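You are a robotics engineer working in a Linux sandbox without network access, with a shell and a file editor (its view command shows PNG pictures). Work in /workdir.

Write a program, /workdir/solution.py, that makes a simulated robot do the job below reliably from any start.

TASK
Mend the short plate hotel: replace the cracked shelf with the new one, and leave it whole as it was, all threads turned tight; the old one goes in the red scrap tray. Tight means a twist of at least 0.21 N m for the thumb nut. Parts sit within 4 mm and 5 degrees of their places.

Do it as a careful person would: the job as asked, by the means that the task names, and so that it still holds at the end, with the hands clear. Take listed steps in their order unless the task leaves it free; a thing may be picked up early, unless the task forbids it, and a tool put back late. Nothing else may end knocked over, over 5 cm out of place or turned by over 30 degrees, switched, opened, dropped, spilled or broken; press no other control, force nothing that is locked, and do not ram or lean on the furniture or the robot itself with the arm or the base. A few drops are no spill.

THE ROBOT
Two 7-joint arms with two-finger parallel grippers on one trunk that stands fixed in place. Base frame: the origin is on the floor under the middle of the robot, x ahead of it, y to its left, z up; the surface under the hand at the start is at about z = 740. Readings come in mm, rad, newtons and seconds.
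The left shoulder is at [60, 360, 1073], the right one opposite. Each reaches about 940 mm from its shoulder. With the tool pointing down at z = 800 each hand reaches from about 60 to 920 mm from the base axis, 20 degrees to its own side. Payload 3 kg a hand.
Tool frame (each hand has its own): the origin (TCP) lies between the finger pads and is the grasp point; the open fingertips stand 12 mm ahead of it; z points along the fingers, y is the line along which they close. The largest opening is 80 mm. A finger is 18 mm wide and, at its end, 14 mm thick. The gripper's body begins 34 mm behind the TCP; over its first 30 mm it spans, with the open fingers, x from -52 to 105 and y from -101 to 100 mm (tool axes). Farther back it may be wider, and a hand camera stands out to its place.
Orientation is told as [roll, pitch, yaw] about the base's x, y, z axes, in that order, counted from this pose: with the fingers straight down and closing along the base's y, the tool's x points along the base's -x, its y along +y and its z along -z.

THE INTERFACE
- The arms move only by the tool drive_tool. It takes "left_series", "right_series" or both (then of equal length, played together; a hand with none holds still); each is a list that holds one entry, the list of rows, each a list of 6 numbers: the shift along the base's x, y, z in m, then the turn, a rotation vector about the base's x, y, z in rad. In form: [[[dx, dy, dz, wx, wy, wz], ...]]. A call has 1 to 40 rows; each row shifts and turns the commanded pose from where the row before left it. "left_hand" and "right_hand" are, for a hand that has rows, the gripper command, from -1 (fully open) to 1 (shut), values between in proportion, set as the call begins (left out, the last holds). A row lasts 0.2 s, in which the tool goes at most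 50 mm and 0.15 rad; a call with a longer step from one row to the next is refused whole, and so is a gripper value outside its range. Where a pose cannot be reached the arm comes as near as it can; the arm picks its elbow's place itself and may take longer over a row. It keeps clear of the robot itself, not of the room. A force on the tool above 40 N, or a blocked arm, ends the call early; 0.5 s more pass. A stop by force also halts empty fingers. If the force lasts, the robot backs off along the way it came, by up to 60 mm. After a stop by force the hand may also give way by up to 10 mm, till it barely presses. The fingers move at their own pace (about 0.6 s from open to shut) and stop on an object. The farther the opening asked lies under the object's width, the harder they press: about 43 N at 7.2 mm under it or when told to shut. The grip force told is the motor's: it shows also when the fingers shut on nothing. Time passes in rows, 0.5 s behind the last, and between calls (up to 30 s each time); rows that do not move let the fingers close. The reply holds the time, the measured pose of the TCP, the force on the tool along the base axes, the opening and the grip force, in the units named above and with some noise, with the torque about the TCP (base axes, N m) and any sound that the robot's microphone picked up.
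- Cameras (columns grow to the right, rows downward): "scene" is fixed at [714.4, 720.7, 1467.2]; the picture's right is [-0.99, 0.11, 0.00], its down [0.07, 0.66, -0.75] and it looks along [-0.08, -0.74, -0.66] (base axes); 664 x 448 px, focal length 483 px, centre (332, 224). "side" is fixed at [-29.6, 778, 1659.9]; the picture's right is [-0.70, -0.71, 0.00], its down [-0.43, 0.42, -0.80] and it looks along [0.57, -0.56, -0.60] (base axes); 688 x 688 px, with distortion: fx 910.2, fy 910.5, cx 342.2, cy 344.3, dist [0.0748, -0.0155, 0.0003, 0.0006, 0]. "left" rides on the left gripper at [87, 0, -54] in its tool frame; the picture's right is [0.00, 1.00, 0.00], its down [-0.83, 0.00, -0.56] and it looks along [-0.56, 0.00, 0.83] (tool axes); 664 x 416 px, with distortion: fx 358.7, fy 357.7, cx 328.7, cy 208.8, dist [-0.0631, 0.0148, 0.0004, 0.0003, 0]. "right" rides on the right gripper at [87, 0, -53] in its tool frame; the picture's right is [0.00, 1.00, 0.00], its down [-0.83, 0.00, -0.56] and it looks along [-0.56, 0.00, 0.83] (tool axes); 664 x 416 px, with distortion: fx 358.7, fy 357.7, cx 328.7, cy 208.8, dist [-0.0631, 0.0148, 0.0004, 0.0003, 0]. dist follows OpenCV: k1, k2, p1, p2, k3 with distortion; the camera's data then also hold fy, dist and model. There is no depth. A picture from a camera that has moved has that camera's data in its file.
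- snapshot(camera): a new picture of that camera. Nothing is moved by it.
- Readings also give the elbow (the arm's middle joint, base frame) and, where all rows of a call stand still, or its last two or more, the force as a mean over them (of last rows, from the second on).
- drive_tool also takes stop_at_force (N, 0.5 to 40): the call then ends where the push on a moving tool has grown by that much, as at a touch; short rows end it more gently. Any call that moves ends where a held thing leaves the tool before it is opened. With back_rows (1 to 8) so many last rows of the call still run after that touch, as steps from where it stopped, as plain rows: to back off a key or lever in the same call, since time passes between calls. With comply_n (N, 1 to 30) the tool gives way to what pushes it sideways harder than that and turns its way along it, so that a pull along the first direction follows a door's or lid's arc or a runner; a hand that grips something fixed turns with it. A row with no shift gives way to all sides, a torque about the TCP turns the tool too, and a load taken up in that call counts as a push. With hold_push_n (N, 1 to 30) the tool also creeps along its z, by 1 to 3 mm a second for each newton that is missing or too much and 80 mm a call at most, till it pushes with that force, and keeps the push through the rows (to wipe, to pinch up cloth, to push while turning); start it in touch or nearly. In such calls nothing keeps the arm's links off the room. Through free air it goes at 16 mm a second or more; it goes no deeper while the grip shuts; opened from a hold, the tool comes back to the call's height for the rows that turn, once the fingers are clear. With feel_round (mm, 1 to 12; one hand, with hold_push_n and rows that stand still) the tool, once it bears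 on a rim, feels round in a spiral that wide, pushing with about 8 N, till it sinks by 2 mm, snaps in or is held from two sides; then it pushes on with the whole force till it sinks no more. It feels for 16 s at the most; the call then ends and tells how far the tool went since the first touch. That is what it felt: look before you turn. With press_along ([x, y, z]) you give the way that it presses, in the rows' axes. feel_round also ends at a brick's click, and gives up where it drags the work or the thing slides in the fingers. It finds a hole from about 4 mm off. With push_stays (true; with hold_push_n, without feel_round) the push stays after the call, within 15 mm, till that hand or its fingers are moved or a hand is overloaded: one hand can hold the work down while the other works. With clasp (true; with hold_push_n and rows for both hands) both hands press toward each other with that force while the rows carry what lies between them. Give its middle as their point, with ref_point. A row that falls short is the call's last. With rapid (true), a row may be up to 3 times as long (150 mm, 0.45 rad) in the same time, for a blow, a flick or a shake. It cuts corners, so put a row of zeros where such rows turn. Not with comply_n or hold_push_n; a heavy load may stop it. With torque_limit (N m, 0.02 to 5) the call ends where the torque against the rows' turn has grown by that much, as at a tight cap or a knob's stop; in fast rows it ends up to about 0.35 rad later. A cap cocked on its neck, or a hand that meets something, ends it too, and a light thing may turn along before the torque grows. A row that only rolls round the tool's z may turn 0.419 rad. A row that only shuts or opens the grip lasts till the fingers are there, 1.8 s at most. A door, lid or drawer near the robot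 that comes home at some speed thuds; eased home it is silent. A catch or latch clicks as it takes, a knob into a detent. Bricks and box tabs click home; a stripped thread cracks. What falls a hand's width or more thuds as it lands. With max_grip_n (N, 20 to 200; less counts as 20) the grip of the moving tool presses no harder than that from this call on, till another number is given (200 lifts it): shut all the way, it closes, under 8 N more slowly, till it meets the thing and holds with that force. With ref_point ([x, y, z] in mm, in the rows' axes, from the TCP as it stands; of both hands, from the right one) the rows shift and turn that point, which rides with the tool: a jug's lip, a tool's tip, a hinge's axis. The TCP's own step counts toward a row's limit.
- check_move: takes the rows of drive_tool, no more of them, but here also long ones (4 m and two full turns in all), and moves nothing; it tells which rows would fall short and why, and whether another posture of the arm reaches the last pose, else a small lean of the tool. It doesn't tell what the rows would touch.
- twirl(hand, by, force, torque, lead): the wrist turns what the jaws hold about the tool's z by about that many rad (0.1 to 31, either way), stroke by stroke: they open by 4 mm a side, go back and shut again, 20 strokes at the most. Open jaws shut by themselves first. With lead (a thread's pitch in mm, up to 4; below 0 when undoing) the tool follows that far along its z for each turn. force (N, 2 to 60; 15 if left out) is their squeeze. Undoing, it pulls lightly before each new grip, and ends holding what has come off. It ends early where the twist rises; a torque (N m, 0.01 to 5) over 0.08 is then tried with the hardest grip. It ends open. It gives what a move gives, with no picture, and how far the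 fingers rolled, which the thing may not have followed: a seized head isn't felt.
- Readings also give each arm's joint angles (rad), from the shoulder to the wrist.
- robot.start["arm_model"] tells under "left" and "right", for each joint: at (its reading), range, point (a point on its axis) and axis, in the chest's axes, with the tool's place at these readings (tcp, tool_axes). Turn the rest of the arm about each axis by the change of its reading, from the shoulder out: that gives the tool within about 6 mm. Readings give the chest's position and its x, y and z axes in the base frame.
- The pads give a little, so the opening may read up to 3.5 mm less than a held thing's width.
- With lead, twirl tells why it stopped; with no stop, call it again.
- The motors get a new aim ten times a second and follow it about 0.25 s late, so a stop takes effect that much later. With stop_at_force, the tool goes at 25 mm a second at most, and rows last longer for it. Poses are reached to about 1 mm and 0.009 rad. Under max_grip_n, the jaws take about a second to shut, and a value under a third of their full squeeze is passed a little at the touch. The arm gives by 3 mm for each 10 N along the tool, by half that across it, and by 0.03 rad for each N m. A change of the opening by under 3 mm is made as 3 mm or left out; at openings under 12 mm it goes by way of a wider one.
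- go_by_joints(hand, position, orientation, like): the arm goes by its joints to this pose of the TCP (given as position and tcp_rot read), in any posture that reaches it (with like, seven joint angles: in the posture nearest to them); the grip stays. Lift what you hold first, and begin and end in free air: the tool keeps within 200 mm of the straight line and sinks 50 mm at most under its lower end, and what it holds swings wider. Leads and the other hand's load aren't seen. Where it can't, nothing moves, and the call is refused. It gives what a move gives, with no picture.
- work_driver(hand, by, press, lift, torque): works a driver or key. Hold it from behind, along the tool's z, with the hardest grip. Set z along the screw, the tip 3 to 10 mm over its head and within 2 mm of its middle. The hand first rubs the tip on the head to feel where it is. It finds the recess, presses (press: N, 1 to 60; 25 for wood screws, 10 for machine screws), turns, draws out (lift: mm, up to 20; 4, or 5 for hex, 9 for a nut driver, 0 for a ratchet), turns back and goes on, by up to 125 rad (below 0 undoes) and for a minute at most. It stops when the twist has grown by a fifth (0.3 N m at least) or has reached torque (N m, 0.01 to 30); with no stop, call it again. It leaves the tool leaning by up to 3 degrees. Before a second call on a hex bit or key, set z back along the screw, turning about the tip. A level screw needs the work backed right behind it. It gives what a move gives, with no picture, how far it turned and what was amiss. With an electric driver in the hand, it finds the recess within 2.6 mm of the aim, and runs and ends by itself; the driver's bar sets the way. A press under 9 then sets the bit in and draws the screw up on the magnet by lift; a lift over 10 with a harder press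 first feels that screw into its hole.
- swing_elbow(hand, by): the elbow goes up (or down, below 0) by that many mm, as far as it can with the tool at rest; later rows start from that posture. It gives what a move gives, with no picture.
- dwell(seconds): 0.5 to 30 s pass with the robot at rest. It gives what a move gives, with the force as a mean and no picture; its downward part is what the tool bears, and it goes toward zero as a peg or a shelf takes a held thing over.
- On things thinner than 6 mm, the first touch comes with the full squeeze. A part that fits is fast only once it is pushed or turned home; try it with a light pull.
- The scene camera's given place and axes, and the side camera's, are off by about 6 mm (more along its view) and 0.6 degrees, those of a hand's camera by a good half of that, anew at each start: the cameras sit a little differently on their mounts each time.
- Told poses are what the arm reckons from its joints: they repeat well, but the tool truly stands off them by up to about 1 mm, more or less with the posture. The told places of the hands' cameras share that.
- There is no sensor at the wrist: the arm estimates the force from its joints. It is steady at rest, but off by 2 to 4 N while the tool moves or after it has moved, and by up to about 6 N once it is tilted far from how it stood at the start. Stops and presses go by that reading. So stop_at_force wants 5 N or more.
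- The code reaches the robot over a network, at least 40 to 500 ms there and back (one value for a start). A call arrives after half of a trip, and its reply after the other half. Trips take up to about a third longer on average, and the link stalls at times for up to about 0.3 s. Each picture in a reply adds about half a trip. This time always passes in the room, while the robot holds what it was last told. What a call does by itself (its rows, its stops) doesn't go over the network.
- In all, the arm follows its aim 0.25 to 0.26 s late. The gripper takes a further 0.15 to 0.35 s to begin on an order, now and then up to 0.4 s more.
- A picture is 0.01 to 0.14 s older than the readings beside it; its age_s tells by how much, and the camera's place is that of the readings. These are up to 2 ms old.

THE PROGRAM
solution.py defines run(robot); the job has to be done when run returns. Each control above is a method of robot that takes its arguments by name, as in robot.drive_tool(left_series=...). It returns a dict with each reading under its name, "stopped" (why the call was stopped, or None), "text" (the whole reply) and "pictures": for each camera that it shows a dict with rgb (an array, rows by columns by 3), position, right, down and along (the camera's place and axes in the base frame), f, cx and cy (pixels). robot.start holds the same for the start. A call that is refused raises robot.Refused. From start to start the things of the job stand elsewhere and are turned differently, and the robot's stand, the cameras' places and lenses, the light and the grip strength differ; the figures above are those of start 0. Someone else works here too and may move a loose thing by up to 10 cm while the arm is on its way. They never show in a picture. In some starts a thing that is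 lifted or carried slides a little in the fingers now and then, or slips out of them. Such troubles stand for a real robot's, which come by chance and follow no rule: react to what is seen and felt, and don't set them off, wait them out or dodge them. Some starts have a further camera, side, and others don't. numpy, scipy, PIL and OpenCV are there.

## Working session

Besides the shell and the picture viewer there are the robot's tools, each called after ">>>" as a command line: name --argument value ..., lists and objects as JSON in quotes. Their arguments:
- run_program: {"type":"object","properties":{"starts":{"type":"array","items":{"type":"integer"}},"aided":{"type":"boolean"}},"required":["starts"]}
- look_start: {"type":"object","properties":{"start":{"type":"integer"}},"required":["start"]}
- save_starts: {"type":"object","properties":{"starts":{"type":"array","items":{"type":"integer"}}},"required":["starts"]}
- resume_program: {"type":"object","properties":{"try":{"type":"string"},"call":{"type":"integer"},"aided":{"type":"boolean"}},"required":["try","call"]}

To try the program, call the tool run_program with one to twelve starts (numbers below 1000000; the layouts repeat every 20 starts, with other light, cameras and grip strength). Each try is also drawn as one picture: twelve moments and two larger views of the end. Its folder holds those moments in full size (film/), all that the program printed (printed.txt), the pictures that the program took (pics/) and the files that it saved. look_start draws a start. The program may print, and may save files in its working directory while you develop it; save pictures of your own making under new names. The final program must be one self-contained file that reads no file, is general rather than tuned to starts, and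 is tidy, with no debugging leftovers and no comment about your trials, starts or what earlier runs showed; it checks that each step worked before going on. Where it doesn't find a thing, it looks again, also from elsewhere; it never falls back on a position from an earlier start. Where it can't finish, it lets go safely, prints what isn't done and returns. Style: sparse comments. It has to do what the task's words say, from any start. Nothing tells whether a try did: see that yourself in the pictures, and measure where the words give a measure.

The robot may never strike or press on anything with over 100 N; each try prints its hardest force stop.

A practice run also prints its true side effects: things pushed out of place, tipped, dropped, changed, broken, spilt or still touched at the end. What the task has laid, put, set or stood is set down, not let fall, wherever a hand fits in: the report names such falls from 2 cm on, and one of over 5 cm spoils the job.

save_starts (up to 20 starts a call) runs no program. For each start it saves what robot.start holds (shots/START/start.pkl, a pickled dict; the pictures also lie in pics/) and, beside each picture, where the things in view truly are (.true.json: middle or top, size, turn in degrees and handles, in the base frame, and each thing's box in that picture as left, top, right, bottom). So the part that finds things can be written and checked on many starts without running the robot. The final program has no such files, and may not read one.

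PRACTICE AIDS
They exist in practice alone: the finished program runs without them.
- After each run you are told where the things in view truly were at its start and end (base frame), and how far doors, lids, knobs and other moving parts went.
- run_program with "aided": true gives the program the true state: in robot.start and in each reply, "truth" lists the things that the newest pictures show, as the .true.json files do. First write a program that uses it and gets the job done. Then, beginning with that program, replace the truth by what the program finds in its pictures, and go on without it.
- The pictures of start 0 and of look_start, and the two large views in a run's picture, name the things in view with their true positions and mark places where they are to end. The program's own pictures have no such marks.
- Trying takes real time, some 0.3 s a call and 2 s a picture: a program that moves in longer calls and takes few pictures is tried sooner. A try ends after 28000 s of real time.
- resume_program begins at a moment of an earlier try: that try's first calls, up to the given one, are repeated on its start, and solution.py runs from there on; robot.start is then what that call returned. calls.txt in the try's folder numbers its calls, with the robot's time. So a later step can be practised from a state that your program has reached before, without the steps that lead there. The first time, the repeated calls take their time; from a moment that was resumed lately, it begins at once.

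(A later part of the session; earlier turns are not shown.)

```bash
cd /workdir; cat vis.py
```

```text
"""Mends the short plate hotel: nut off, top shelf aside, cracked shelf to scrap, new shelf on, all back."""
import functools
import itertools
import math
from operator import itemgetter

import cv2
import numpy as np
from scipy.optimize import least_squares
from scipy.spatial.transform import Rotation

# Lengths are in mm. A shelf's frame lies under the middle of its hub, x toward the fork, z up.
TABLE_Z = 740.0
HUB, HUB_H = 18.0, 35.0
HOLE_X, HOLE_Y = 10.25, 7.25
NECK_H = 14.0
FORK_X0, FORK_X1, FORK_Y = 46.0, 186.0, 51.0
RIM, RIM_H = 5.0, 13.0
BAR_X, GAP_Y, FLOOR_H = 66.0, 24.0, 8.0
SHELF_MIDDLE = np.array([84.0, 0.0, 0.0])
NUT_R, NUT_H, NUT_BORE, COLLAR_R, COLLAR_H = 15.8, 19.0, 4.1, 10.5, 4.0
KNOB_HALF = (NUT_H - COLLAR_H) / 2
TOP_SHELF_Z = TABLE_Z + 20.0 + 3 * HUB_H
NUT_SEAT_Z = TOP_SHELF_Z + HUB_H
STUD_TOP_Z, THREAD_LENGTH = NUT_SEAT_Z + 14.5, 7.5
PITCH = 1.25
TRAY_SIZE, TRAY_H, TRAY_FLOOR = (250.0, 150.0), 30.0, 4.0
UP = np.array([0.0, 0.0, 1.0])
PALE, TEAL = 0, 1
UPRIGHT, ON_SIDE, ON_HEAD = range(3)


# ---------------------------------------------------------------- geometry

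def rot(vector):
    return Rotation.from_rotvec(vector).as_matrix()


def rotvec(matrix):
    return Rotation.from_matrix(matrix).as_rotvec()


def frame(position=(0, 0, 0), rotation=np.eye(3)):
    pose = np.eye(4)
    pose[:3, :3], pose[:3, 3] = rotation, position
    return pose


def flat(position, heading=0.0):
    return frame(position, rot(UP * heading))


def inverse(pose):
    return np.linalg.inv(pose)


def apply(pose, points):
    return np.asarray(points, float) @ pose[:3, :3].T + pose[:3, 3]


def nudge(pose, step):
    return pose @ frame(step[:3], rot(step[3:]))


def shifted(pose, offset):
    return frame(offset) @ pose


def difference(pose, other):
    relative = inverse(pose) @ other
    return np.r_[relative[:3, 3], rotvec(relative[:3, :3])]


def heading_of(pose):
    return math.atan2(pose[1, 0], pose[0, 0])


def tilt_of(pose):
    return math.acos(np.clip(pose[2, 2], -1, 1))


def levelled(pose, z):
    return flat((pose[0, 3], pose[1, 3], z), heading_of(pose))


def wrap(angle):
    return (angle + math.pi) % math.tau - math.pi


def at_height(pose, z):
    return frame((pose[0, 3], pose[1, 3], z), pose[:3, :3])


def distance(pose, other):
    return np.linalg.norm(pose[:3, 3] - other[:3, 3])


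def patch(low, high, spacing=6.0):
    xs, ys = (np.linspace(a, b, int((b - a) / spacing) + 2) for a, b in zip(low, high))
    return np.array([(x, y, 0.0) for x in xs for y in ys])


def skin(boxes, spacing):
    """Points all over the faces of the boxes, each (low corner, high corner)."""
    points = []
    for low, high in boxes:
        grid = np.array(list(itertools.product(*(np.linspace(a, b, int((b - a) / spacing) + 2)
                                                 for a, b in zip(low, high)))))
        points.append(grid[(np.isclose(grid, low) | np.isclose(grid, high)).any(1)])
    return np.vstack(points)


def clearance(points, boxes):
    """How near the points come to the boxes, each (pose, low corner, high corner)."""
    least = math.inf
    for pose, low, high in boxes:
        local = apply(inverse(pose), points)
        least = min(least, np.square(local - np.clip(local, low, high)).sum(1).min())
    return math.sqrt(least)


def hidden(eye, points, boxes):
    """Which points the boxes hide from the eye."""
    blocked = np.zeros(len(points), bool)
    for pose, low, high in boxes:
        back = inverse(pose)
        local = apply(back, points)
        rays = apply(back, eye) - local
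        rays[np.abs(rays) < 1e-9] = 1e-9
        a, b = (np.add(low, 0.05) - local) / rays, (np.add(high, -0.05) - local) / rays
        enter, leave = np.minimum(a, b).max(1), np.maximum(a, b).min(1)
        blocked |= (enter < leave) & (leave > 0) & (enter < 1)
    return blocked


# ---------------------------------------------------------------- pictures

def sample(image, pixels):
    grid = pixels.reshape(len(pixels), -1, 2).astype(np.float32)
    values = cv2.remap(image, grid[..., 0], grid[..., 1], cv2.INTER_LINEAR, borderMode=cv2.BORDER_REPLICATE)
    return values.reshape(pixels.shape[:-1] + image.shape[2:])


def blur(image, sigma):
    return cv2.GaussianBlur(image, (0, 0), sigma)


class View:
    """A picture with its camera. Colours are kept as log ratios, which shading hardly changes."""

    def __init__(self, picture, mount=np.eye(4), boxes=()):
        self.rgb = np.asarray(picture["rgb"])
        self.size = np.array(self.rgb.shape[1::-1])
        self.focal = np.array([picture["f"], picture.get("fy", picture["f"])])
        self.centre = np.array([picture["cx"], picture["cy"]]) - 0.5
        self.dist = np.array(picture.get("dist", np.zeros(5)), float)
        axes = np.array([picture["right"], picture["down"], picture["along"]], float).T
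        self.told = frame(picture["position"], rot(rotvec(axes)))
        self.pose = self.told @ mount
        self.boxes = list(boxes)
        red, green, blue = cv2.split(np.log(blur(self.rgb.astype(np.float32), 0.7) + 10))
        self.light = (red + green + blue) / 3
        self.warm = red - blue
        self.teal = (green + blue) / 2 - red
        self.features = np.dstack([self.light + 0.5 * self.warm, self.teal])

    @property
    def eye(self):
        return self.pose[:3, 3]

    def project(self, points):
        local = (points - self.eye) @ self.pose[:3, :3]
        depth = np.maximum(local[..., 2], 1e-3)
        x, y = np.clip(local[..., 0] / depth, -3, 3), np.clip(local[..., 1] / depth, -3, 3)
        k1, k2, p1, p2, k3 = self.dist
        r2 = np.minimum(x * x + y * y, 1.6)
        gain = 1 + r2 * (k1 + r2 * (k2 + r2 * k3))
        u = x * gain + 2 * p1 * x * y + p2 * (r2 + 2 * x * x)
        v = y * gain + p1 * (r2 + 2 * y * y) + 2 * p2 * x * y
        return np.stack([u, v], -1) * self.focal + self.centre

    def on_level(self, pixels, z):
        plain = (np.asarray(pixels, float).reshape(-1, 1, 2) - self.centre) / self.focal
        plain = cv2.undistortPoints(plain, np.eye(3), self.dist).reshape(-1, 2)
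        rays = np.c_[plain, np.ones(len(plain))] @ self.pose[:3, :3].T
        return self.eye + rays * ((z - self.eye[2]) / np.minimum(rays[:, 2], -0.05))[:, None]

    def shows(self, points, boxes=(), margin=3):
        pixels = self.project(points)
        inside = ((pixels > margin) & (pixels < self.size - 1 - margin)).all(-1)
        return inside & ~hidden(self.eye, points, self.boxes + list(boxes))

    def blobs(self, mask, least):
        mask = cv2.morphologyEx(mask.astype(np.uint8), cv2.MORPH_OPEN, np.ones((3, 3), np.uint8))
        contours = cv2.findContours(mask, cv2.RETR_EXTERNAL, cv2.CHAIN_APPROX_NONE)[0]
        hulls = [cv2.convexHull(c).reshape(-1, 2) for c in contours if cv2.contourArea(c) >= least]
        return sorted(hulls, key=cv2.contourArea, reverse=True)


class Plan:
    """A view's picture laid out on a level plane around a point."""
    CELL = 2.0

    def __init__(self, view, z, around, half=400):
        self.corner = np.array(around[:2], float) - half
        steps = np.arange(0, 2 * half, self.CELL)
        x, y = np.meshgrid(self.corner[0] + steps, self.corner[1] + steps)
        self.points = np.dstack([x, y, np.full_like(x, z)])
        self.pixels = view.project(self.points)
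        self.seen = view.shows(self.points.reshape(-1, 3)).reshape(x.shape)

    def cells(self, points):
        return (points[..., :2] - self.corner) / self.CELL


# ---------------------------------------------------------------- fitting known shapes to edges

def shelf_outline():
    inner, lip = FORK_Y - RIM, FORK_X1 - RIM
    chains = [
        (HUB_H, 2.0, [(HUB, HUB), (-HUB, HUB), (-HUB, -HUB), (HUB, -HUB), (HUB, HUB)]),
        (HUB_H, 1.5, [(HOLE_X, HOLE_Y), (HOLE_X, -HOLE_Y), (-HOLE_X, -HOLE_Y), (-HOLE_X, HOLE_Y), (HOLE_X, HOLE_Y)]),
        (FLOOR_H, 4.0, [(lip, -GAP_Y), (BAR_X, -GAP_Y), (BAR_X, GAP_Y), (lip, GAP_Y)]),
        (RIM_H, 6.0, [(lip, -GAP_Y), (lip, -inner), (FORK_X0 + RIM, -inner), (FORK_X0 + RIM, inner),
                      (lip, inner), (lip, GAP_Y)]),
        (RIM_H, 3.5, [(FORK_X1, GAP_Y), (FORK_X1, FORK_Y), (FORK_X0, FORK_Y), (FORK_X0, HUB)]),
        (RIM_H, 3.5, [(FORK_X0, -HUB), (FORK_X0, -FORK_Y), (FORK_X1, -FORK_Y), (FORK_X1, -GAP_Y)]),
        (NECK_H, 3.0, [(FORK_X0, HUB), (HUB, HUB)]),
        (NECK_H, 3.0, [(HUB, -HUB), (FORK_X0, -HUB)]),
    ]
    rows = []
    for z, spacing, corners in chains:
        for a, b in zip(corners, corners[1:]):
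            a, b = np.array([*a, z]), np.array([*b, z])
            length = np.linalg.norm(b - a)
            way = (b - a) / length
            for s in np.linspace(1.5, length - 1.5, int((length - 3) / spacing) + 1):
                rows.append([*(a + way * s), *np.cross(way, UP), PALE])
    return np.array(rows)


# A shape gives rows of (point, direction across the edge toward its weaker side, feature) and its solid boxes.
SHELF_EDGES = shelf_outline()
SHELF_BOXES = [((-HUB, -HUB, 0), (HUB, HUB, HUB_H)), ((HUB, -HUB, 0), (FORK_X0, HUB, NECK_H)),
               ((FORK_X0, -FORK_Y, 0), (FORK_X0 + RIM, FORK_Y, RIM_H)),
               ((FORK_X0, FORK_Y - RIM, 0), (FORK_X1, FORK_Y, RIM_H)),
               ((FORK_X0, -FORK_Y, 0), (FORK_X1, RIM - FORK_Y, RIM_H))]
SHELF_BULK = SHELF_BOXES[:2] + [((FORK_X0, -FORK_Y, 0), (FORK_X1, FORK_Y, RIM_H))]
NUT_BULK = [((-NUT_R, -NUT_R, 0), (NUT_R, NUT_R, NUT_H))]


def shelf_shape(eye):
    return SHELF_EDGES, SHELF_BOXES


def hub_shape(eye):
    return SHELF_EDGES[SHELF_EDGES[:, 2] == HUB_H], SHELF_BOXES


def nut_shape(eye):
    rows = []
    for i, angle in enumerate(np.linspace(0, math.tau, 60, endpoint=False)):
        out = np.array([math.cos(angle), math.sin(angle), 0.0])
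        facing = out @ (eye - out * NUT_R) / np.linalg.norm(eye)
        if facing < 0.02:
            rows.append([*(out * NUT_R + UP * NUT_H), *out, TEAL])
        else:
            rows.append([*(out * NUT_R + UP * COLLAR_H), *out, TEAL])
            if facing > 0.15:
                rows.append([*(out * NUT_R + UP * NUT_H), *out, PALE])
        if i % 3 == 0:
            rows.append([*(out * NUT_BORE + UP * NUT_H), *-out, PALE])
    return np.array(rows), []


def hotel_shape(eye):
    nut = nut_shape(eye - UP * HUB_H)[0]
    nut[:, 2] += HUB_H
    cover = (np.eye(4), (-NUT_R, -NUT_R, HUB_H + COLLAR_H), (NUT_R, NUT_R, HUB_H + NUT_H))
    return np.vstack([SHELF_EDGES[~hidden(eye, SHELF_EDGES[:, :3], [cover])], nut]), SHELF_BOXES


def visible_edges(view, shape, pose):
    edges, boxes = shape(apply(inverse(pose), view.eye))
    edges = edges[view.shows(apply(pose, edges[:, :3]), [(pose, *box) for box in boxes])]
    points, outward = edges[:, :3], edges[:, 3:6]
    pixels = view.project(apply(pose, points))
    along = view.project(apply(pose, points + 0.3 * np.cross(UP, outward))) - pixels
    normals = along[:, ::-1] * (1, -1) / (np.linalg.norm(along, axis=1, keepdims=True) + 1e-9)
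    normals *= np.sign(((view.project(apply(pose, points + 0.3 * outward)) - pixels) * normals).sum(1))[:, None]
    return points, pixels, normals, edges[:, 6] == TEAL


def edge_hits(view, pixels, normals, teal, reach):
    """Offset along each normal to the likeliest falling edge, and that edge's weight."""
    offsets = np.arange(-reach - 1.5, reach + 1.6, 0.5)
    aside = (normals[:, ::-1] * (1, -1))[:, None, None] * np.array([-2, 0, 2])[:, None]
    grid = pixels[:, None, None] + normals[:, None, None] * offsets[:, None, None] + aside
    values = sample(view.features, grid).mean(2)
    profile = np.where(teal[:, None], values[..., TEAL], values[..., PALE])
    fall = profile[:, :-4] - profile[:, 4:]
    before, middle, after, offsets = fall[:, :-2], fall[:, 1:-1], fall[:, 2:], offsets[3:-3]
    merit = np.sqrt(np.maximum(middle, 0)) * np.exp(-0.5 * (offsets / reach) ** 2)
    merit *= (middle >= before) & (middle > after)
    best = np.arange(len(merit)), merit.argmax(1)
    a, b, c = before[best], middle[best], after[best]
    offset = offsets[best[1]] + np.clip(0.25 * (a - c) / np.minimum(a - 2 * b + c, -1e-6), -0.3, 0.3)
    return offset, np.clip((b - 0.015) / 0.04, 0, 1) * (merit[best] > 0)


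def refine(view, shape, pose, guess, spread):
    """Pulls the pose onto the edges. Returns it with the share and the number of edge points that match."""
    steps = np.diag([0.05] * 3 + [0.0005] * 3)
    for reach in (5, 4, 3, 2.5, 2, 2):
        points, pixels, normals, teal = visible_edges(view, shape, pose)
        if len(points) < 25:
            return pose, 0.0, 0.0
        offset, weight = edge_hits(view, pixels, normals, teal, reach)
        slope = np.array([((view.project(apply(nudge(pose, s), points)) - pixels) * normals).sum(1) / s.sum()
                          for s in steps]).T
        prior, drift, step = 1 / np.square(spread), difference(guess, pose), np.zeros(6)
        for scale in (reach, reach / 2, reach / 4):
            robust = weight / (1 + ((offset - slope @ step) / scale) ** 2)
            step = np.linalg.solve(slope.T * robust @ slope + np.diag(prior), slope.T @ (robust * offset) - prior * drift)
        pose = nudge(pose, step)
    matched = (weight * np.exp(-0.5 * ((offset - slope @ step) / 0.9) ** 2)).sum()
    return pose, matched / len(points), matched


def fit(view, shape, guess, spread, tries=2500, keep=5):
    """The best pose within about the spread (3 shifts, 3 turns, in the thing's axes) and its share of matches."""
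    points, _, normals, teal = (part[::2] for part in visible_edges(view, shape, guess))
    if len(points) < 12:
        return guess, 0.0
    steps = np.random.default_rng(0).uniform(-1.5, 1.5, (tries, 6)) * spread
    steps[0] = 0
    moved = points @ rot(steps[:, 3:]).transpose(0, 2, 1) + steps[:, None, :3]
    pixels = view.project(apply(guess, moved))
    soft = blur(view.features, 2.0)
    fall = sample(soft, pixels - 3 * normals) - sample(soft, pixels + 3 * normals)
    score = np.tanh(np.where(teal, fall[..., TEAL], fall[..., PALE]) / 0.12).mean(1)
    seeds = [0, *np.argsort(-score)[:keep]]
    results = [refine(view, shape, nudge(guess, steps[i]), guess, spread) for i in seeds]
    return max(results, key=lambda result: result[1] * result[2])[:2]


def calibrate(sightings):
    """From (told camera pose, thing in the camera's frame): the camera's true seat and the thing's pose."""
    start = sightings[0][0] @ sightings[0][1]
    hub_top = frame(UP * HUB_H)

    def residuals(x):
        mount, thing = nudge(np.eye(4), x[:6]), nudge(start, x[6:])
        errors = [difference(thing @ hub_top, told @ mount @ seen @ hub_top) / ([0.4] * 3 + [0.005] * 3)
                  for told, seen in sightings]
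        return np.concatenate([*errors, x[:6] / ([3.0] * 3 + [0.006] * 3)])

    result = least_squares(residuals, np.zeros(12), x_scale=([1.0] * 3 + [0.01] * 3) * 2, loss="soft_l1")
    return nudge(np.eye(4), result.x[:6]), nudge(start, result.x[6:]), np.abs(result.fun[:-6]).max()


# ---------------------------------------------------------------- finding things

ON_TABLE = np.array([4.0, 4.0, 3.0, 0.01, 0.01, 0.05])
PROPPED = np.array([10.0, 10.0, 12.0, 0.22, 0.14, 0.07])


def teal_mask(view):
    return view.teal > np.median(view.teal) + 0.3


def teal_spots(view, z, leeway=1.6):
    """Places where a teal blob would have the nut's size if its middle stood at that height."""
    spots = []
    for hull in view.blobs(teal_mask(view), 30):
        moments = cv2.moments(hull)
        spot = view.on_level(np.array([moments["m10"], moments["m01"]]) / moments["m00"], z)[0]
        depth = (spot - view.eye) @ view.pose[:3, 2]
        if 1 / leeway < cv2.minEnclosingCircle(hull)[1] * depth / view.focal[0] / NUT_R / 1.1 < leeway:
            spots.append(spot)
    return spots


def knob_overlap(view, seen, middle, axis):
    """How well the teal that was seen fits a nut with its knob's middle there and its top along the axis."""
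    across = np.linalg.svd(axis[None])[2][1:]
    angles = np.linspace(0, math.tau, 32, endpoint=False)
    ring = np.c_[np.cos(angles), np.sin(angles)] @ across
    facing = (view.eye - middle) @ axis
    solids = [(NUT_R, (-KNOB_HALF, KNOB_HALF), 1)]
    if facing < -KNOB_HALF:
        solids.append((COLLAR_R, (-KNOB_HALF, -KNOB_HALF - COLLAR_H), 0))
    drawn = np.zeros(seen.shape, np.uint8)
    for radius, ends, teal in solids:
        pixels = view.project(np.vstack([middle + ring * radius + axis * end for end in ends]))
        cv2.fillConvexPoly(drawn, cv2.convexHull(np.rint(pixels * 16).astype(np.int32)), teal, shift=4)
    u, v = np.maximum(view.project(middle).astype(int) - 45, 0)
    drawn, seen = drawn[v:v + 90, u:u + 90] > 0, seen[v:v + 90, u:u + 90]
    return (drawn & seen).sum() / max((drawn | seen).sum(), 1)


def find_nuts(first, second):
    """From two views, the likeliest first: how the nut lies, and a level pose under it with x toward its top."""
    lies = [(UPRIGHT, UP, NUT_H - KNOB_HALF), (ON_HEAD, -UP, KNOB_HALF)]
    lies += [(ON_SIDE, rot(UP * heading)[:, 0], NUT_R) for heading in np.arange(0, math.tau, 0.1)]
    masks = [teal_mask(first), teal_mask(second)]
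    found = []
    for a, b in itertools.product(*(teal_spots(view, TABLE_Z + 60, 2.2) for view in (first, second))):
        rays = np.array([a - first.eye, second.eye - b]).T
        s, t = np.linalg.lstsq(rays, second.eye - first.eye, rcond=None)[0]
        ends = first.eye + s * rays[:, 0], second.eye - t * rays[:, 1]
        middle = np.mean(ends, 0)
        if np.linalg.norm(ends[0] - ends[1]) > 10 or not TABLE_Z - 5 < middle[2] < STUD_TOP_Z + 25:
            continue
        for lie, axis, height in lies:
            score = np.mean([knob_overlap(*seen, axis) for seen in zip((first, second), masks, ends)])
            found.append((score, lie, flat(middle - UP * height, math.atan2(axis[1], axis[0]))))
    return [(lie, pose) for score, lie, pose in sorted(found, key=itemgetter(0), reverse=True) if score > 0.5]


def find_hotel(view):
    """The top shelf's pose, with the share of matches. The leaflet's drawn nuts have no shelf under them."""
    best = None, 0.0
    soft = blur(view.features[..., PALE], 1.5)
    for spot in teal_spots(view, NUT_SEAT_Z + 12):
        guesses = [flat((spot[0], spot[1], TOP_SHELF_Z), h) for h in np.arange(0, math.tau, 0.04)]
        scores = []
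        for guess in guesses:
            _, pixels, normals, _ = visible_edges(view, shelf_shape, guess)
            scores.append(len(pixels) and np.tanh((sample(soft, pixels - 2 * normals) -
                                                   sample(soft, pixels + 2 * normals)) / 0.12).sum())
        found = fit(view, hotel_shape, guesses[int(np.argmax(scores))], np.array([5, 5, 6, 0.015, 0.015, 0.06]), 1000, 3)
        if found[1] > best[1]:
            best = found
    return best


def find_shelves(view, around, z=TABLE_Z):
    """The poses of the shelves that lie at that height, flat or propped up on something."""
    plan = Plan(view, z + 11, around)
    image = blur(sample(view.features[..., PALE], plan.pixels), 1.0)
    slopes = [cv2.Sobel(image, cv2.CV_32F, *order, scale=0.25) for order in ((1, 0), (0, 1))]
    gain = plan.seen / np.sqrt(slopes[0] ** 2 + slopes[1] ** 2 + 0.06 ** 2)
    slopes = [(slope * gain).astype(np.float32) for slope in slopes]
    edges = SHELF_EDGES[SHELF_EDGES[:, 2] < HUB_H]
    score, headings, half = np.zeros_like(image), np.zeros_like(image), 60
    for heading in np.arange(0, math.tau, math.radians(4)):
        turn = rot(UP * heading)
        cells = np.rint((edges[:, :3] - SHELF_MIDDLE) @ turn.T / plan.CELL).astype(int) + half
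        total = 0
        for slope, outward in zip(slopes, (edges[:, 3:6] @ turn.T).T):
            kernel = np.zeros((2 * half + 1, 2 * half + 1), np.float32)
            np.add.at(kernel, (cells[:, 1], cells[:, 0]), -outward / len(edges))
            total = total + cv2.filter2D(slope, -1, kernel, borderType=cv2.BORDER_CONSTANT)
        headings[total > score] = heading
        score = np.maximum(score, total)
    found = []
    for _ in range(6):
        _, peak, _, (column, row) = cv2.minMaxLoc(score)
        if peak < 0.12:
            break
        guess = flat((*plan.points[row, column, :2], z), headings[row, column]) @ frame(-SHELF_MIDDLE)
        pose, share = fit(view, shelf_shape, guess, ON_TABLE, 600, 2)
        if share < 0.7:
            propped = fit(view, shelf_shape, shifted(guess, UP * 14), PROPPED, 30000, 12)
            pose, share = propped if propped[1] > share + 0.08 else (pose, share)
        cv2.circle(score, (column, row), 40 if share > 0.8 else 15, 0, -1)
        if share > 0.55 and view.shows(apply(pose, SHELF_EDGES[:, :3])).mean() > 0.4:
            found.append((pose, share))
    middles = [pose @ frame(SHELF_MIDDLE) for pose, _ in found]
    return [pose for (pose, share), middle in zip(found, middles) if -25 < pose[2, 3] - z < 50 and
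            not any(better > share and distance(middle, other) < 80 for (_, better), other in zip(found, middles))]


def warmth(view, points):
    points = points[view.shows(points)]
    return np.median(sample(view.warm, view.project(points))) if len(points) else np.nan


def is_yellowed(view, pose):
    deck = np.vstack([patch((70, y), (175, y + 12)) for y in (-40, 28)]) + UP * FLOOR_H
    return warmth(view, apply(pose, deck)) > np.median(view.warm) + 0.24


def find_tray(view):
    """The pose of the tray's floor, x along its length."""
    for hull in view.blobs(-view.teal > np.median(-view.teal) + 0.4, 600)[:2]:
        outlines = [view.on_level(hull, TABLE_Z + h)[:, :2].astype(np.float32) for h in (4, TRAY_H)]
        area, common = cv2.intersectConvexConvex(*map(cv2.convexHull, outlines))
        if area <= 0:
            continue
        middle, sides, angle = cv2.minAreaRect(common)
        if np.abs(np.subtract(sorted(sides, reverse=True), TRAY_SIZE)).max() < 14:
            return flat((*middle, TABLE_Z + TRAY_FLOOR), math.radians(angle + 90 * (sides[0] < sides[1])))
    return None


class Room:
    """How far each place on the table is from anything but bare, seen table."""

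    def __init__(self, view, around, without=()):
        self.plan = plan = Plan(view, TABLE_Z, around, 500)
        soft = blur(view.features, 1.6)
        slope = np.hypot(*(cv2.Sobel(soft, cv2.CV_32F, *order, scale=0.125) for order in ((1, 0), (0, 1)))).max(2)
        tint = np.abs(soft[..., TEAL] - np.median(view.teal))
        bare = (plan.seen & (sample(slope, plan.pixels) < 0.018) & (sample(tint, plan.pixels) < 0.25)).astype(np.uint8)
        for points in without:
            shadow = np.vstack([points, view.on_level(view.project(points + UP * HUB_H), TABLE_Z)])
            hull = cv2.convexHull(np.rint(plan.cells(shadow)).astype(np.int32))
            cv2.fillConvexPoly(bare, hull, 1)
            cv2.polylines(bare, [hull], True, 1, 10)
        _, labels, stats, _ = cv2.connectedComponentsWithStats(1 - bare)
        bare[(stats[:, cv2.CC_STAT_AREA] < 12)[labels]] = 1
        self.free = cv2.distanceTransform(np.pad(bare, 1), cv2.DIST_L2, 5)[1:-1, 1:-1] * plan.CELL

    def clutter(self, points, margin=15.0):
        return float(np.maximum(1 - sample(self.free, self.plan.cells(points)) / margin, 0).mean())
```

```bash
cd /workdir; sed -n 1,480p job.py
```

```text
# ---------------------------------------------------------------- arms

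DOWN = np.diag([-1.0, 1.0, -1.0])
SHOULDER_X, SHOULDER_Y, NEAREST, FARTHEST, ELBOW_ROOM = 60.0, 360.0, 290.0, 810.0, 114.0
CRUISE_Z, SURVEY_Z = STUD_TOP_Z + 60, TABLE_Z + 330
STILL = [0.0] * 6
HAND_SKIN = skin([((-32, -101, -115), (32, 101, -34)), ((-52, -17, -90), (92, 17, -35)),
                  ((92, -17, -80), (106, 17, -47)), ((-52, -90, -220), (52, 90, -115))], 13)


class Trouble(Exception):
    """A step didn't work; it may work after another look."""


def hand_pose(position, yaw=0.0, lean=0.0):
    return frame(position, rot(UP * yaw) @ rot([0, lean, 0]) @ DOWN)


def yaw_of(tool):
    return math.atan2(-tool[0, 1], tool[1, 1])


def finger_boxes(opening):
    steps = [(10.5, 0.5, 15, -14, 12), (11, 6, 24, -22, -6), (12, 10, 36, -36, -16)]
    return [((-x, min(inner, outer), back), (x, max(inner, outer), front))
            for x, *sides, back, front in steps for sign in (-1, 1)
            for inner, outer in [sign * (opening / 2 + np.array(sides))]]


@functools.cache
def hand_skin(opening):
    return np.vstack([HAND_SKIN, skin(finger_boxes(opening), 7)])


def sweep(tools, openings):
    """Points on the hand as it comes down to each of these poses."""
    return np.vstack([apply(shifted(tool, UP * rise), hand_skin(opening))
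                      for tool, opening in zip(tools, openings) for rise in (0, 30, 70, 120)])


def between(start, goal, swing=0.0, step=45.0, turn=0.14):
    """Poses along a straight line. The swing about the vertical may be over half a turn."""
    shift = goal[:3, 3] - start[:3, 3]
    rest = rotvec(goal[:3, :3] @ start[:3, :3].T @ rot(-UP * swing))
    count = int(max(np.linalg.norm(shift) / step, (abs(swing) + np.linalg.norm(rest)) / turn)) + 1
    return [frame(start[:3, 3] + shift * t, rot(rest * t) @ rot(UP * swing * t) @ start[:3, :3])
            for t in np.linspace(0, 1, count + 1)]


def rows_along(poses):
    return [[*map(float, (b[:3, 3] - a[:3, 3]) / 1000), *map(float, rotvec(b[:3, :3] @ a[:3, :3].T))]
            for a, b in zip(poses, poses[1:])]


def linkage(model, angles):
    """How the tool moves with each joint, and where the elbow is in the chest's axes."""
    pose, points, axes = np.eye(4), [], []
    for point, axis, turn in zip(np.array(model["point"]), np.array(model["axis"]), angles - model["at"]):
        points.append(apply(pose, point))
        axes.append(pose[:3, :3] @ axis)
        pose = pose @ frame(point, rot(axis * turn)) @ frame(-point)
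    return np.hstack([np.cross(axes, apply(pose, model["tcp"]) - points) / 1000, axes]).T, points[3]


def postures(model, angles, rows):
    """The joint angles after each row: the arm follows with the least joint motion that its limits allow."""
    low, high = np.transpose(model["range"])
    for row in rows:
        for _ in range(2):
            slope = linkage(model, angles)[0]
            for _ in range(2):
                moved = angles + slope.T @ np.linalg.solve(slope @ slope.T + 1e-5 * np.eye(6), row) / 2
                slope = slope * ((low < moved) & (moved < high))
            angles = np.clip(moved, low, high)
        yield angles


class Arm:
    def __init__(self, robot, side):
        self.robot, self.side, self.model = robot, side, robot.start["arm_model"][side]
        self.sign = 1 if side == "left" else -1
        self.shoulder = np.array([SHOULDER_X, self.sign * SHOULDER_Y])
        self.reply = robot.start
        self.mount = np.eye(4)
        self.load = None
        self.wall_y, self.far_x = -math.inf, math.inf
        self.first_pose, self.first_angles = self.pose, self.angles

    def read(self, name):
        return self.reply[f"{self.side}_{name}"]

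    @property
    def pose(self):
        return frame(self.read("position"), Rotation.from_euler("xyz", self.read("tcp_rot")).as_matrix() @ DOWN)

    @property
    def angles(self):
        return np.array(self.read("joint angles"))

    @property
    def width(self):
        return self.read("grip_width")

    def call(self, control, **arguments):
        self.reply = getattr(self.robot, control)(**arguments)
        stopped, part = self.reply["stopped"] or "", self.load
        if part:
            part.pose = self.pose @ part.held
            if "left the tool" in stopped or self.width < part.grip.width - 8:
                self.load = None
                raise Trouble(f"the {part.name} slipped out of the fingers")
        return stopped

    def drive(self, rows, opening=None, may_stop=False, **options):
        """Plays the rows. Returns whether a stop that was allowed for ended them."""
        if opening is not None:
            options[f"{self.side}_hand"] = 1 - opening / 40
        for first in range(0, len(rows), 40):
            stopped = self.call("drive_tool", **{f"{self.side}_series": [rows[first:first + 40]]}, **options)
            if stopped and (may_stop or "stop_at_force" in options):
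                return True
            if stopped:
                raise Trouble(f"the {self.side} arm was stopped")
        return False

    def wall_gap(self, angles):
        """The elbow's room to the side wall. Folded to its limit, the arm swings it about."""
        folded = angles[3] > self.model["range"][3][1] - 0.04
        return linkage(self.model, angles)[1][1] - self.wall_y - ELBOW_ROOM - 60 * folded

    def rows_clear_of_wall(self, rows):
        """How many of the rows the arm can follow before its elbow nears the wall."""
        least = min(self.wall_gap(self.angles) - 2, 0)
        for count, angles in enumerate(postures(self.model, self.angles, rows)):
            if self.wall_gap(angles) < least:
                return count
        return len(rows)

    def off_wall(self, pose):
        """The nearest pose at which the hand can turn freely."""
        return shifted(pose, (0, max(self.wall_y + 118 - pose[1, 3], 0), 0))

    def go_by_joints(self, position, orientation, like):
        if self.call("go_by_joints", hand=self.side, position=position, orientation=orientation, like=like):
            raise Trouble(f"the {self.side} arm was stopped")

    def tuck_elbow(self):
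        """With the tool in place, turns the first joint a little toward zero, where the elbow stays by the shoulder."""
        angles = self.angles
        for _ in range(8):
            free = np.linalg.svd(linkage(self.model, angles)[0])[2][-1]
            angles -= 0.05 * free * np.sign(free[0] * angles[0])
        self.go_by_joints(self.read("position"), self.read("tcp_rot"), angles.tolist())

    def straighten(self):
        """The elbow drifts move by move. It is brought back where the upper arm stands upright and has room."""
        if not self.load and (abs(self.angles[2] - self.angles[0]) > 0.6 or abs(self.angles[4]) > 1.7):
            home = [SHOULDER_X + 500, self.sign * (SHOULDER_Y - 100), SURVEY_Z]
            self.glide(hand_pose(home))
            self.go_by_joints(home, [0.0, 0.0, 0.0], [0.2, -0.1, 0.0, 2.2, 0.0, 1.1, 0.2])

    def move(self, goal, swing=0.0, step=45.0, **options):
        rows = rows_along(between(self.pose, goal, swing, step))
        for _ in range(12):
            count = self.rows_clear_of_wall(rows)
            if count == 0 or count < len(rows) and abs(self.angles[0]) > 0.3:
                self.tuck_elbow()
            elif self.drive(rows[:count] + [STILL], **options):
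                return True
            elif count < len(rows):
                rows = rows[count:]
            elif distance(self.pose, goal) < 12:
                return False
            else:
                break
        raise Trouble(f"the {self.side} arm fell short")

    def shift(self, offset, **options):
        return self.move(shifted(self.pose, offset), **options)

    def settle(self, goal, within=0.7):
        for _ in range(4):
            error = difference(self.pose, goal)
            if np.linalg.norm(error[:3]) < within and np.linalg.norm(error[3:]) < 0.009 * within:
                break
            self.move(goal, step=15.0)

    def wrist_angle(self, tool):
        """About where the last joint would stand at this pose."""
        x, y = tool[:2, 3] - self.shoulder
        return wrap(self.sign * (yaw_of(tool) - math.atan2(y, x)) + 0.6) - 0.6

    def easy_yaw(self, tool):
        x, y = tool[:2, 3] - self.shoulder
        return math.atan2(y, x) + self.sign * self.wrist_angle(tool)

    def reaches(self, tool):
        palm, wrist = np.linalg.norm(apply(tool, [(0, 0, -100), (0, 0, -207)])[:, :2] - self.shoulder, axis=1)
        return palm < FARTHEST and wrist > NEAREST

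    def way(self, tools, step=45.0):
        return [pose for p, q in zip(tools, tools[1:])
                for pose in between(p, q, self.easy_yaw(q) - self.easy_yaw(p), step)]

    def can_follow(self, tools):
        """Whether the arm keeps an easy posture. A hand that leans in line with the forearm flips the wrist over."""
        upright = tilt_of(tools[0]) > math.pi - 0.05
        rows = rows_along(self.way([self.first_pose, at_height(tools[0], CRUISE_Z), *tools]))
        return all(abs(angles[2]) < 1.3 and abs(angles[4]) < 1.9 and (upright or angles[5] > 0.28)
                   for angles in postures(self.model, self.first_angles, rows))

    def glide(self, goal, **options):
        """Moves to the goal, turning the way that the wrist has room for."""
        rough = self.sign * (self.angles @ (-1, 0, -1, 0, 1, 0, 1))
        self.move(goal, self.easy_yaw(goal) - rough - wrap(yaw_of(self.pose) - rough), **options)

    def rise(self):
        if self.pose[2, 3] < CRUISE_Z - 5:
            self.move(at_height(self.pose, CRUISE_Z))
        if distance(self.pose, self.off_wall(self.pose)) > 5:
            self.move(self.off_wall(self.pose))

    def travel(self, goal, opening=None):
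        """Goes to the goal, above the hotel's height unless the goal is close by."""
        if np.linalg.norm((goal - self.pose)[:2, 3]) > 15 or np.linalg.norm(difference(self.pose, goal)[3:]) > 0.15:
            above = at_height(goal, max(goal[2, 3], CRUISE_Z))
            self.rise()
            self.straighten()
            self.glide(self.off_wall(above), opening=opening)
            if distance(self.pose, above) > 12:
                self.move(above)
        if distance(self.pose, goal) > 4 or opening is not None and abs(self.width - opening) > 3:
            self.move(goal, opening=opening)

    def grip(self, opening):
        """A jolt may halt the fingers, so the order is given twice."""
        for rows in (1, 2):
            self.drive([STILL] * rows, opening=opening, may_stop=True)

    def release(self, opening):
        self.load = None
        self.grip(opening)

    def look(self):
        boxes = [(self.pose, *box) for box in finger_boxes(self.width)]
        return View(self.robot.snapshot(camera=self.side)["pictures"][self.side], self.mount, boxes)

    def survey(self, point, z=SURVEY_Z):
        """A view from high up with the point of the table well inside it. Near the robot the hand leans back."""
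        way = np.array([min(point[0] - 90, self.far_x - 65), point[1]]) - self.shoulder
        way *= min(720 / np.linalg.norm(way), 1)
        short = max(math.sqrt(max(400 ** 2 - way[1] ** 2, 200 ** 2)) - way[0], 0)
        tool = hand_pose((*(self.shoulder + way + (short, 0)), z), lean=min(short / 250, 0.7))
        self.travel(self.off_wall(tool), opening=80)
        return self.look()

    def twirl(self, by, **options):
        """Returns why it stopped, if it did, and how far the fingers rolled."""
        stopped = self.call("twirl", hand=self.side, by=by, lead=math.copysign(PITCH, by), **options)
        return stopped, abs(self.reply.get("fingers rolled", 0.0))


# ---------------------------------------------------------------- parts and grips

class Grip:
    """The tool's pose on a part, where it comes from, how wide the fingers open, and how little it is liked."""

    def __init__(self, position, yaw, width, lean=0.0, play=22.0, cost=0.0, standoff=(0, 0, 45)):
        self.yaw, self.lean, self.width, self.opening = yaw, lean, width, width + play
        self.tool = hand_pose(position, yaw, lean)
        self.standoff = shifted(self.tool, standoff)
        self.cost = cost + (play < 20)


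def grips(holds, leans, cost):
    return [Grip(position, yaw, width, lean, play, extra + cost(yaw, lean))
            for position, yaws, width, extra in holds for yaw in yaws for lean in leans for play in (22, 10)]


ALONG, ACROSS, ALL_ROUND = (-math.pi / 2, math.pi / 2), (math.pi, 0.0), np.arange(0, math.tau, math.pi / 12)
FULL_LEAN, TIPPING_YAW, HOOKING_YAW = 0.75, math.pi + 0.6, 1.2
NUT_GRIP = Grip((0, 0, 15), ALONG[0], 31, play=27)
LENGTHWISE = Grip((0, 0, 30), ALONG[0], 36)
# Leaning back, the hand clears the post, which stands far out of the lower shelves.
LEANING = Grip((0, 0, 22), math.pi, 36, FULL_LEAN, 34, standoff=(-30, 0, 38))
SHELF_GRIPS = grips([((0, 0, 30), ALONG, 36, 0), ((0, 0, 25), ACROSS, 36, 1), ((25, 0, 16), ACROSS, 36, 2.2),
                     ((95, 37.5, 14.5), ACROSS, 27, 5), ((95, -37.5, 14.5), ACROSS, 27, 5)],
                    (0, 0.35, -0.3, 0.6), lambda yaw, lean: 4 * abs(lean) + 0.5 * (yaw == 0))


def tips_over(lie, yaw, lean):
    """Whether leaning the hand fully back from this grip turns the nut a quarter on toward upright."""
    return lean < -0.3 if lie == ON_HEAD else lie == ON_SIDE and yaw == math.pi and lean <= 0


def nut_grips(lie):
    holds = [((0, 0, 17), ALL_ROUND, 31, 0), ((0, 0, 23), ALL_ROUND, 31, 4)]
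    if lie == ON_SIDE:
        holds = [((0, 0, 18), ACROSS, 31, 0), ((-2, 0, 19), ALONG, 19, 1), ((0, 0, 24), ACROSS, 31, 4)]
    return grips(holds, (0, -0.2, -0.4, 0.4, FULL_LEAN), lambda yaw, lean: abs(lean) + 3 * (not tips_over(lie, yaw, lean)))


NEAR, IN_HAND = np.array([5, 5, 4, 0.015, 0.015, 0.05]), np.array([2.5, 2.5, 2.5, 0.03, 0.03, 0.03])


class Part:
    """A part, and where it may be parked: a ground to keep free, the best place and the bounds, by the hotel."""

    def __init__(self, name, shape, bulk, ground, liked, low, high):
        self.name, self.shape, self.bulk = name, shape, bulk
        self.ground, self.liked, self.places = ground, np.array([*liked, 0]), patch(low, high, 12)
        self.pose = self.spot = self.grip = self.held = None
        self.lie, self.bias, self.shows_in_hand, self.failed = UPRIGHT, np.zeros(3), False, []

    def middle(self, pose):
        return pose @ frame(SHELF_MIDDLE * (self.shape is shelf_shape))

    def match(self, view, guess, spread, tries=2500):
        """The part's pose near the guess and the share of its edges that match; a hub in view has to match too."""
        if self.shape is nut_shape:
            spread = spread * (1, 1, 1, 1, 1, 0.01)
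        pose, share = fit(view, self.shape, guess, spread, tries)
        if self.shape is shelf_shape and len(visible_edges(view, hub_shape, pose)[0]) > 40:
            share = min(share, 1.3 * refine(view, hub_shape, pose, pose, IN_HAND / 8)[1])
        return pose, share


# ---------------------------------------------------------------- the job

SHELF_PATCH = np.vstack([patch((-HUB, -HUB), (FORK_X0, HUB), 9), patch((FORK_X0, -FORK_Y), (FORK_X1, FORK_Y), 9)])
CARRY_Z, OVER_POST_Z = TABLE_Z + 55, STUD_TOP_Z + 12
MIDDLE_SHELF_Z, NUT_START_Z = TOP_SHELF_Z - HUB_H, NUT_SEAT_Z + THREAD_LENGTH
# In the hotel's frame: the side wall beyond the tray, and the line behind which the leaflet may stand.
WALL_ALONG, LEAFLET_OUT = -420.0, -115.0
BASE_PLATE = (-35, -53, 0), (167, 53, 10)
TIGHT = 0.26


class Job:
    def __init__(self, robot):
        self.robot = robot
        self.left, self.right = Arm(robot, "left"), Arm(robot, "right")
        self.fixed_cameras = [name for name in ("scene", "side") if name in robot.start["pictures"]]
        self.hotel = self.tray = None
        self.seats = {}
        by_hotel = np.vstack([SHELF_PATCH, patch((-80, -95), (-30, 95), 12)]), (-10, 180), (-60, 175), (20, 260)
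        self.nut = Part("thumb nut", nut_shape, NUT_BULK, patch((-45, -20), (45, 20)), (-295, 112), (-300, 110), (60, 280))
        self.top = Part("top shelf", shelf_shape, SHELF_BULK, SHELF_PATCH, (-280, 245), (-296, 140), (-250, 265))
        self.cracked = Part("cracked shelf", shelf_shape, SHELF_BULK, *by_hotel)
        self.new = Part("new shelf", shelf_shape, SHELF_BULK, *by_hotel)
        self.shelves = [self.top, self.cracked, self.new]

    def run(self):
        steps = [
            ("find the hotel and the scrap tray", None, self.find_hotel),
            ("take the thumb nut off", self.nut, self.remove_nut),
            ("put the top shelf aside", self.top, self.remove_top),
            ("put the cracked shelf in the scrap tray", self.cracked, self.scrap),
            ("fit the new shelf", self.new, lambda: self.fit_shelf(self.new, LEANING, MIDDLE_SHELF_Z)),
            ("put the top shelf back", self.top, lambda: self.fit_shelf(self.top, LENGTHWISE, TOP_SHELF_Z)),
            ("screw the thumb nut on tight", self.nut, self.refit_nut),
            ("see that the cracked shelf is still in the tray", self.cracked, self.check_scrap),
        ]
        for index, (name, part, step) in enumerate(steps):
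            if not self.persist(name, part, step):
                print("Not done:", "; ".join(name for name, _, _ in steps[index:]))
                break
        else:
            print("The hotel is mended and the cracked shelf is in the scrap tray.")
        self.let_go()

    def persist(self, name, part, step, tries=8):
        for attempt in range(tries):
            try:
                if attempt:
                    self.let_go()
                if attempt and part:
                    self.find(part)
                step()
                return True
            except (Trouble, self.robot.Refused) as trouble:
                print(f"Trying to {name}: {trouble}.")
        return False

    def let_go(self):
        """Sets down whatever is held, at its spot or else where it is, and takes both hands up."""
        def park(arm):
            if arm.load:
                arm.shift(UP * 8, stop_at_force=20)
                arm.grip(0)
                self.bring(arm, arm.load.spot)

        def open_up(arm):
            if arm.load:
                arm.move(at_height(arm.pose, TABLE_Z + 14), stop_at_force=6)
                arm.release(arm.load.grip.opening)
            elif arm.width < 40 and arm.pose[2, 3] < CRUISE_Z - 30:
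                arm.grip(46)

        for arm, action in itertools.product((self.left, self.right), (park, open_up, Arm.rise)):
            try:
                action(arm)
            except (Trouble, self.robot.Refused) as trouble:
                print(f"Letting go: {trouble}.")

    # ------------------------------------------------------------ places

    def place(self, along, out, z):
        """A pose by the hotel: along its forks from the post, and out toward the robot."""
        return at_height(self.hotel @ frame((along, out, 0)), z)

    def by_hotel(self, pose):
        return apply(inverse(self.hotel), pose[:3, 3])[:2]

    def on_post(self, part):
        return (part.pose is not None and np.linalg.norm(self.by_hotel(part.pose)) < 8
                and part.pose[2, 3] > CARRY_Z and part.lie == UPRIGHT)

    def is_parked(self, part):
        if part.spot is None or part.lie != UPRIGHT or tilt_of(part.pose) > 0.01:
            return False
        turn = 0 if part is self.nut else wrap(heading_of(part.pose) - heading_of(part.spot))
        return distance(part.pose, part.spot) < 15 and abs(turn) < 0.15

    def is_scrapped(self):
        corners = apply(inverse(self.tray) @ self.cracked.pose, SHELF_PATCH)
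        return (np.abs(corners).max(0) < (*np.divide(TRAY_SIZE, 2), 10)).all()

    def obstacles(self, but):
        """The hotel, the wall, the tray's sides and the other parts, as boxes."""
        table = self.place(0, 0, TABLE_Z)
        half = np.divide(TRAY_SIZE, 2)
        boxes = [(table, *BASE_PLATE),
                 (table, (-HOLE_X, -HOLE_Y, 0), (HOLE_X, HOLE_Y, STUD_TOP_Z - TABLE_Z)),
                 (table, (2 * WALL_ALONG, -999, 0), (WALL_ALONG, 999, 999))]
        boxes += [(table, low, np.add(high, UP * (MIDDLE_SHELF_Z - HUB_H - TABLE_Z))) for low, high in SHELF_BULK]
        for turn, (x, y) in zip(np.arange(4) * math.pi / 2, (half, half[::-1]) * 2):
            boxes.append((self.tray @ flat((0, 0, -TRAY_FLOOR), turn), (x - 4, -y, 0), (x, y, TRAY_H)))
        return boxes + [(part.pose, *box) for part in (self.nut, *self.shelves)
                        if part is not but and part.pose is not None for box in part.bulk]

    def serves(self, arm, tool):
        """Whether the arm reaches there and stays clear of the other, waiting one."""
        along = self.by_hotel(tool)[0]
        return arm.reaches(tool) and (along < 220 if arm is self.right else along > -80)

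    def make_way(self, arm):
        """Takes the other arm out of this one's way."""
        other, spot = (self.left, (560, 130)) if arm is self.right else (self.right, (-230, 20))
        waiting = self.place(*spot, SURVEY_Z) @ hand_pose((0, 0, 0), ALONG[0])
        if distance(other.pose, waiting) > 20:
            other.travel(waiting)

    def choose_spot(self, part, like=None):
        """Looks for bare table to put the part on."""
        like = like or part
        self.make_way(self.right)
        view = self.right.survey(self.place(-70, 190, 0)[:3, 3])
        own = [] if self.on_post(part) else [apply(part.pose, skin(part.bulk, 30))]
        room = Room(view, self.hotel[:3, 3], own)

        def cost(place):
            cramped = np.linalg.norm(apply(self.hotel, place)[:2] - self.right.shoulder) < NEAREST + 28
            clutter = room.clutter(apply(self.hotel, like.ground + place))
            return 2000 * (clutter + cramped) + np.linalg.norm(place - like.liked)

        part.spot = self.place(*min([like.liked, *like.places], key=cost)[:2], TABLE_Z)
        return part.spot

    # ------------------------------------------------------------ looking

    def fixed_views(self):
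        return [View(self.robot.snapshot(camera=name)["pictures"][name]) for name in self.fixed_cameras]

    def search_hotel(self):
        def views():
            yield self.right.look()
            yield from self.fixed_views()
```

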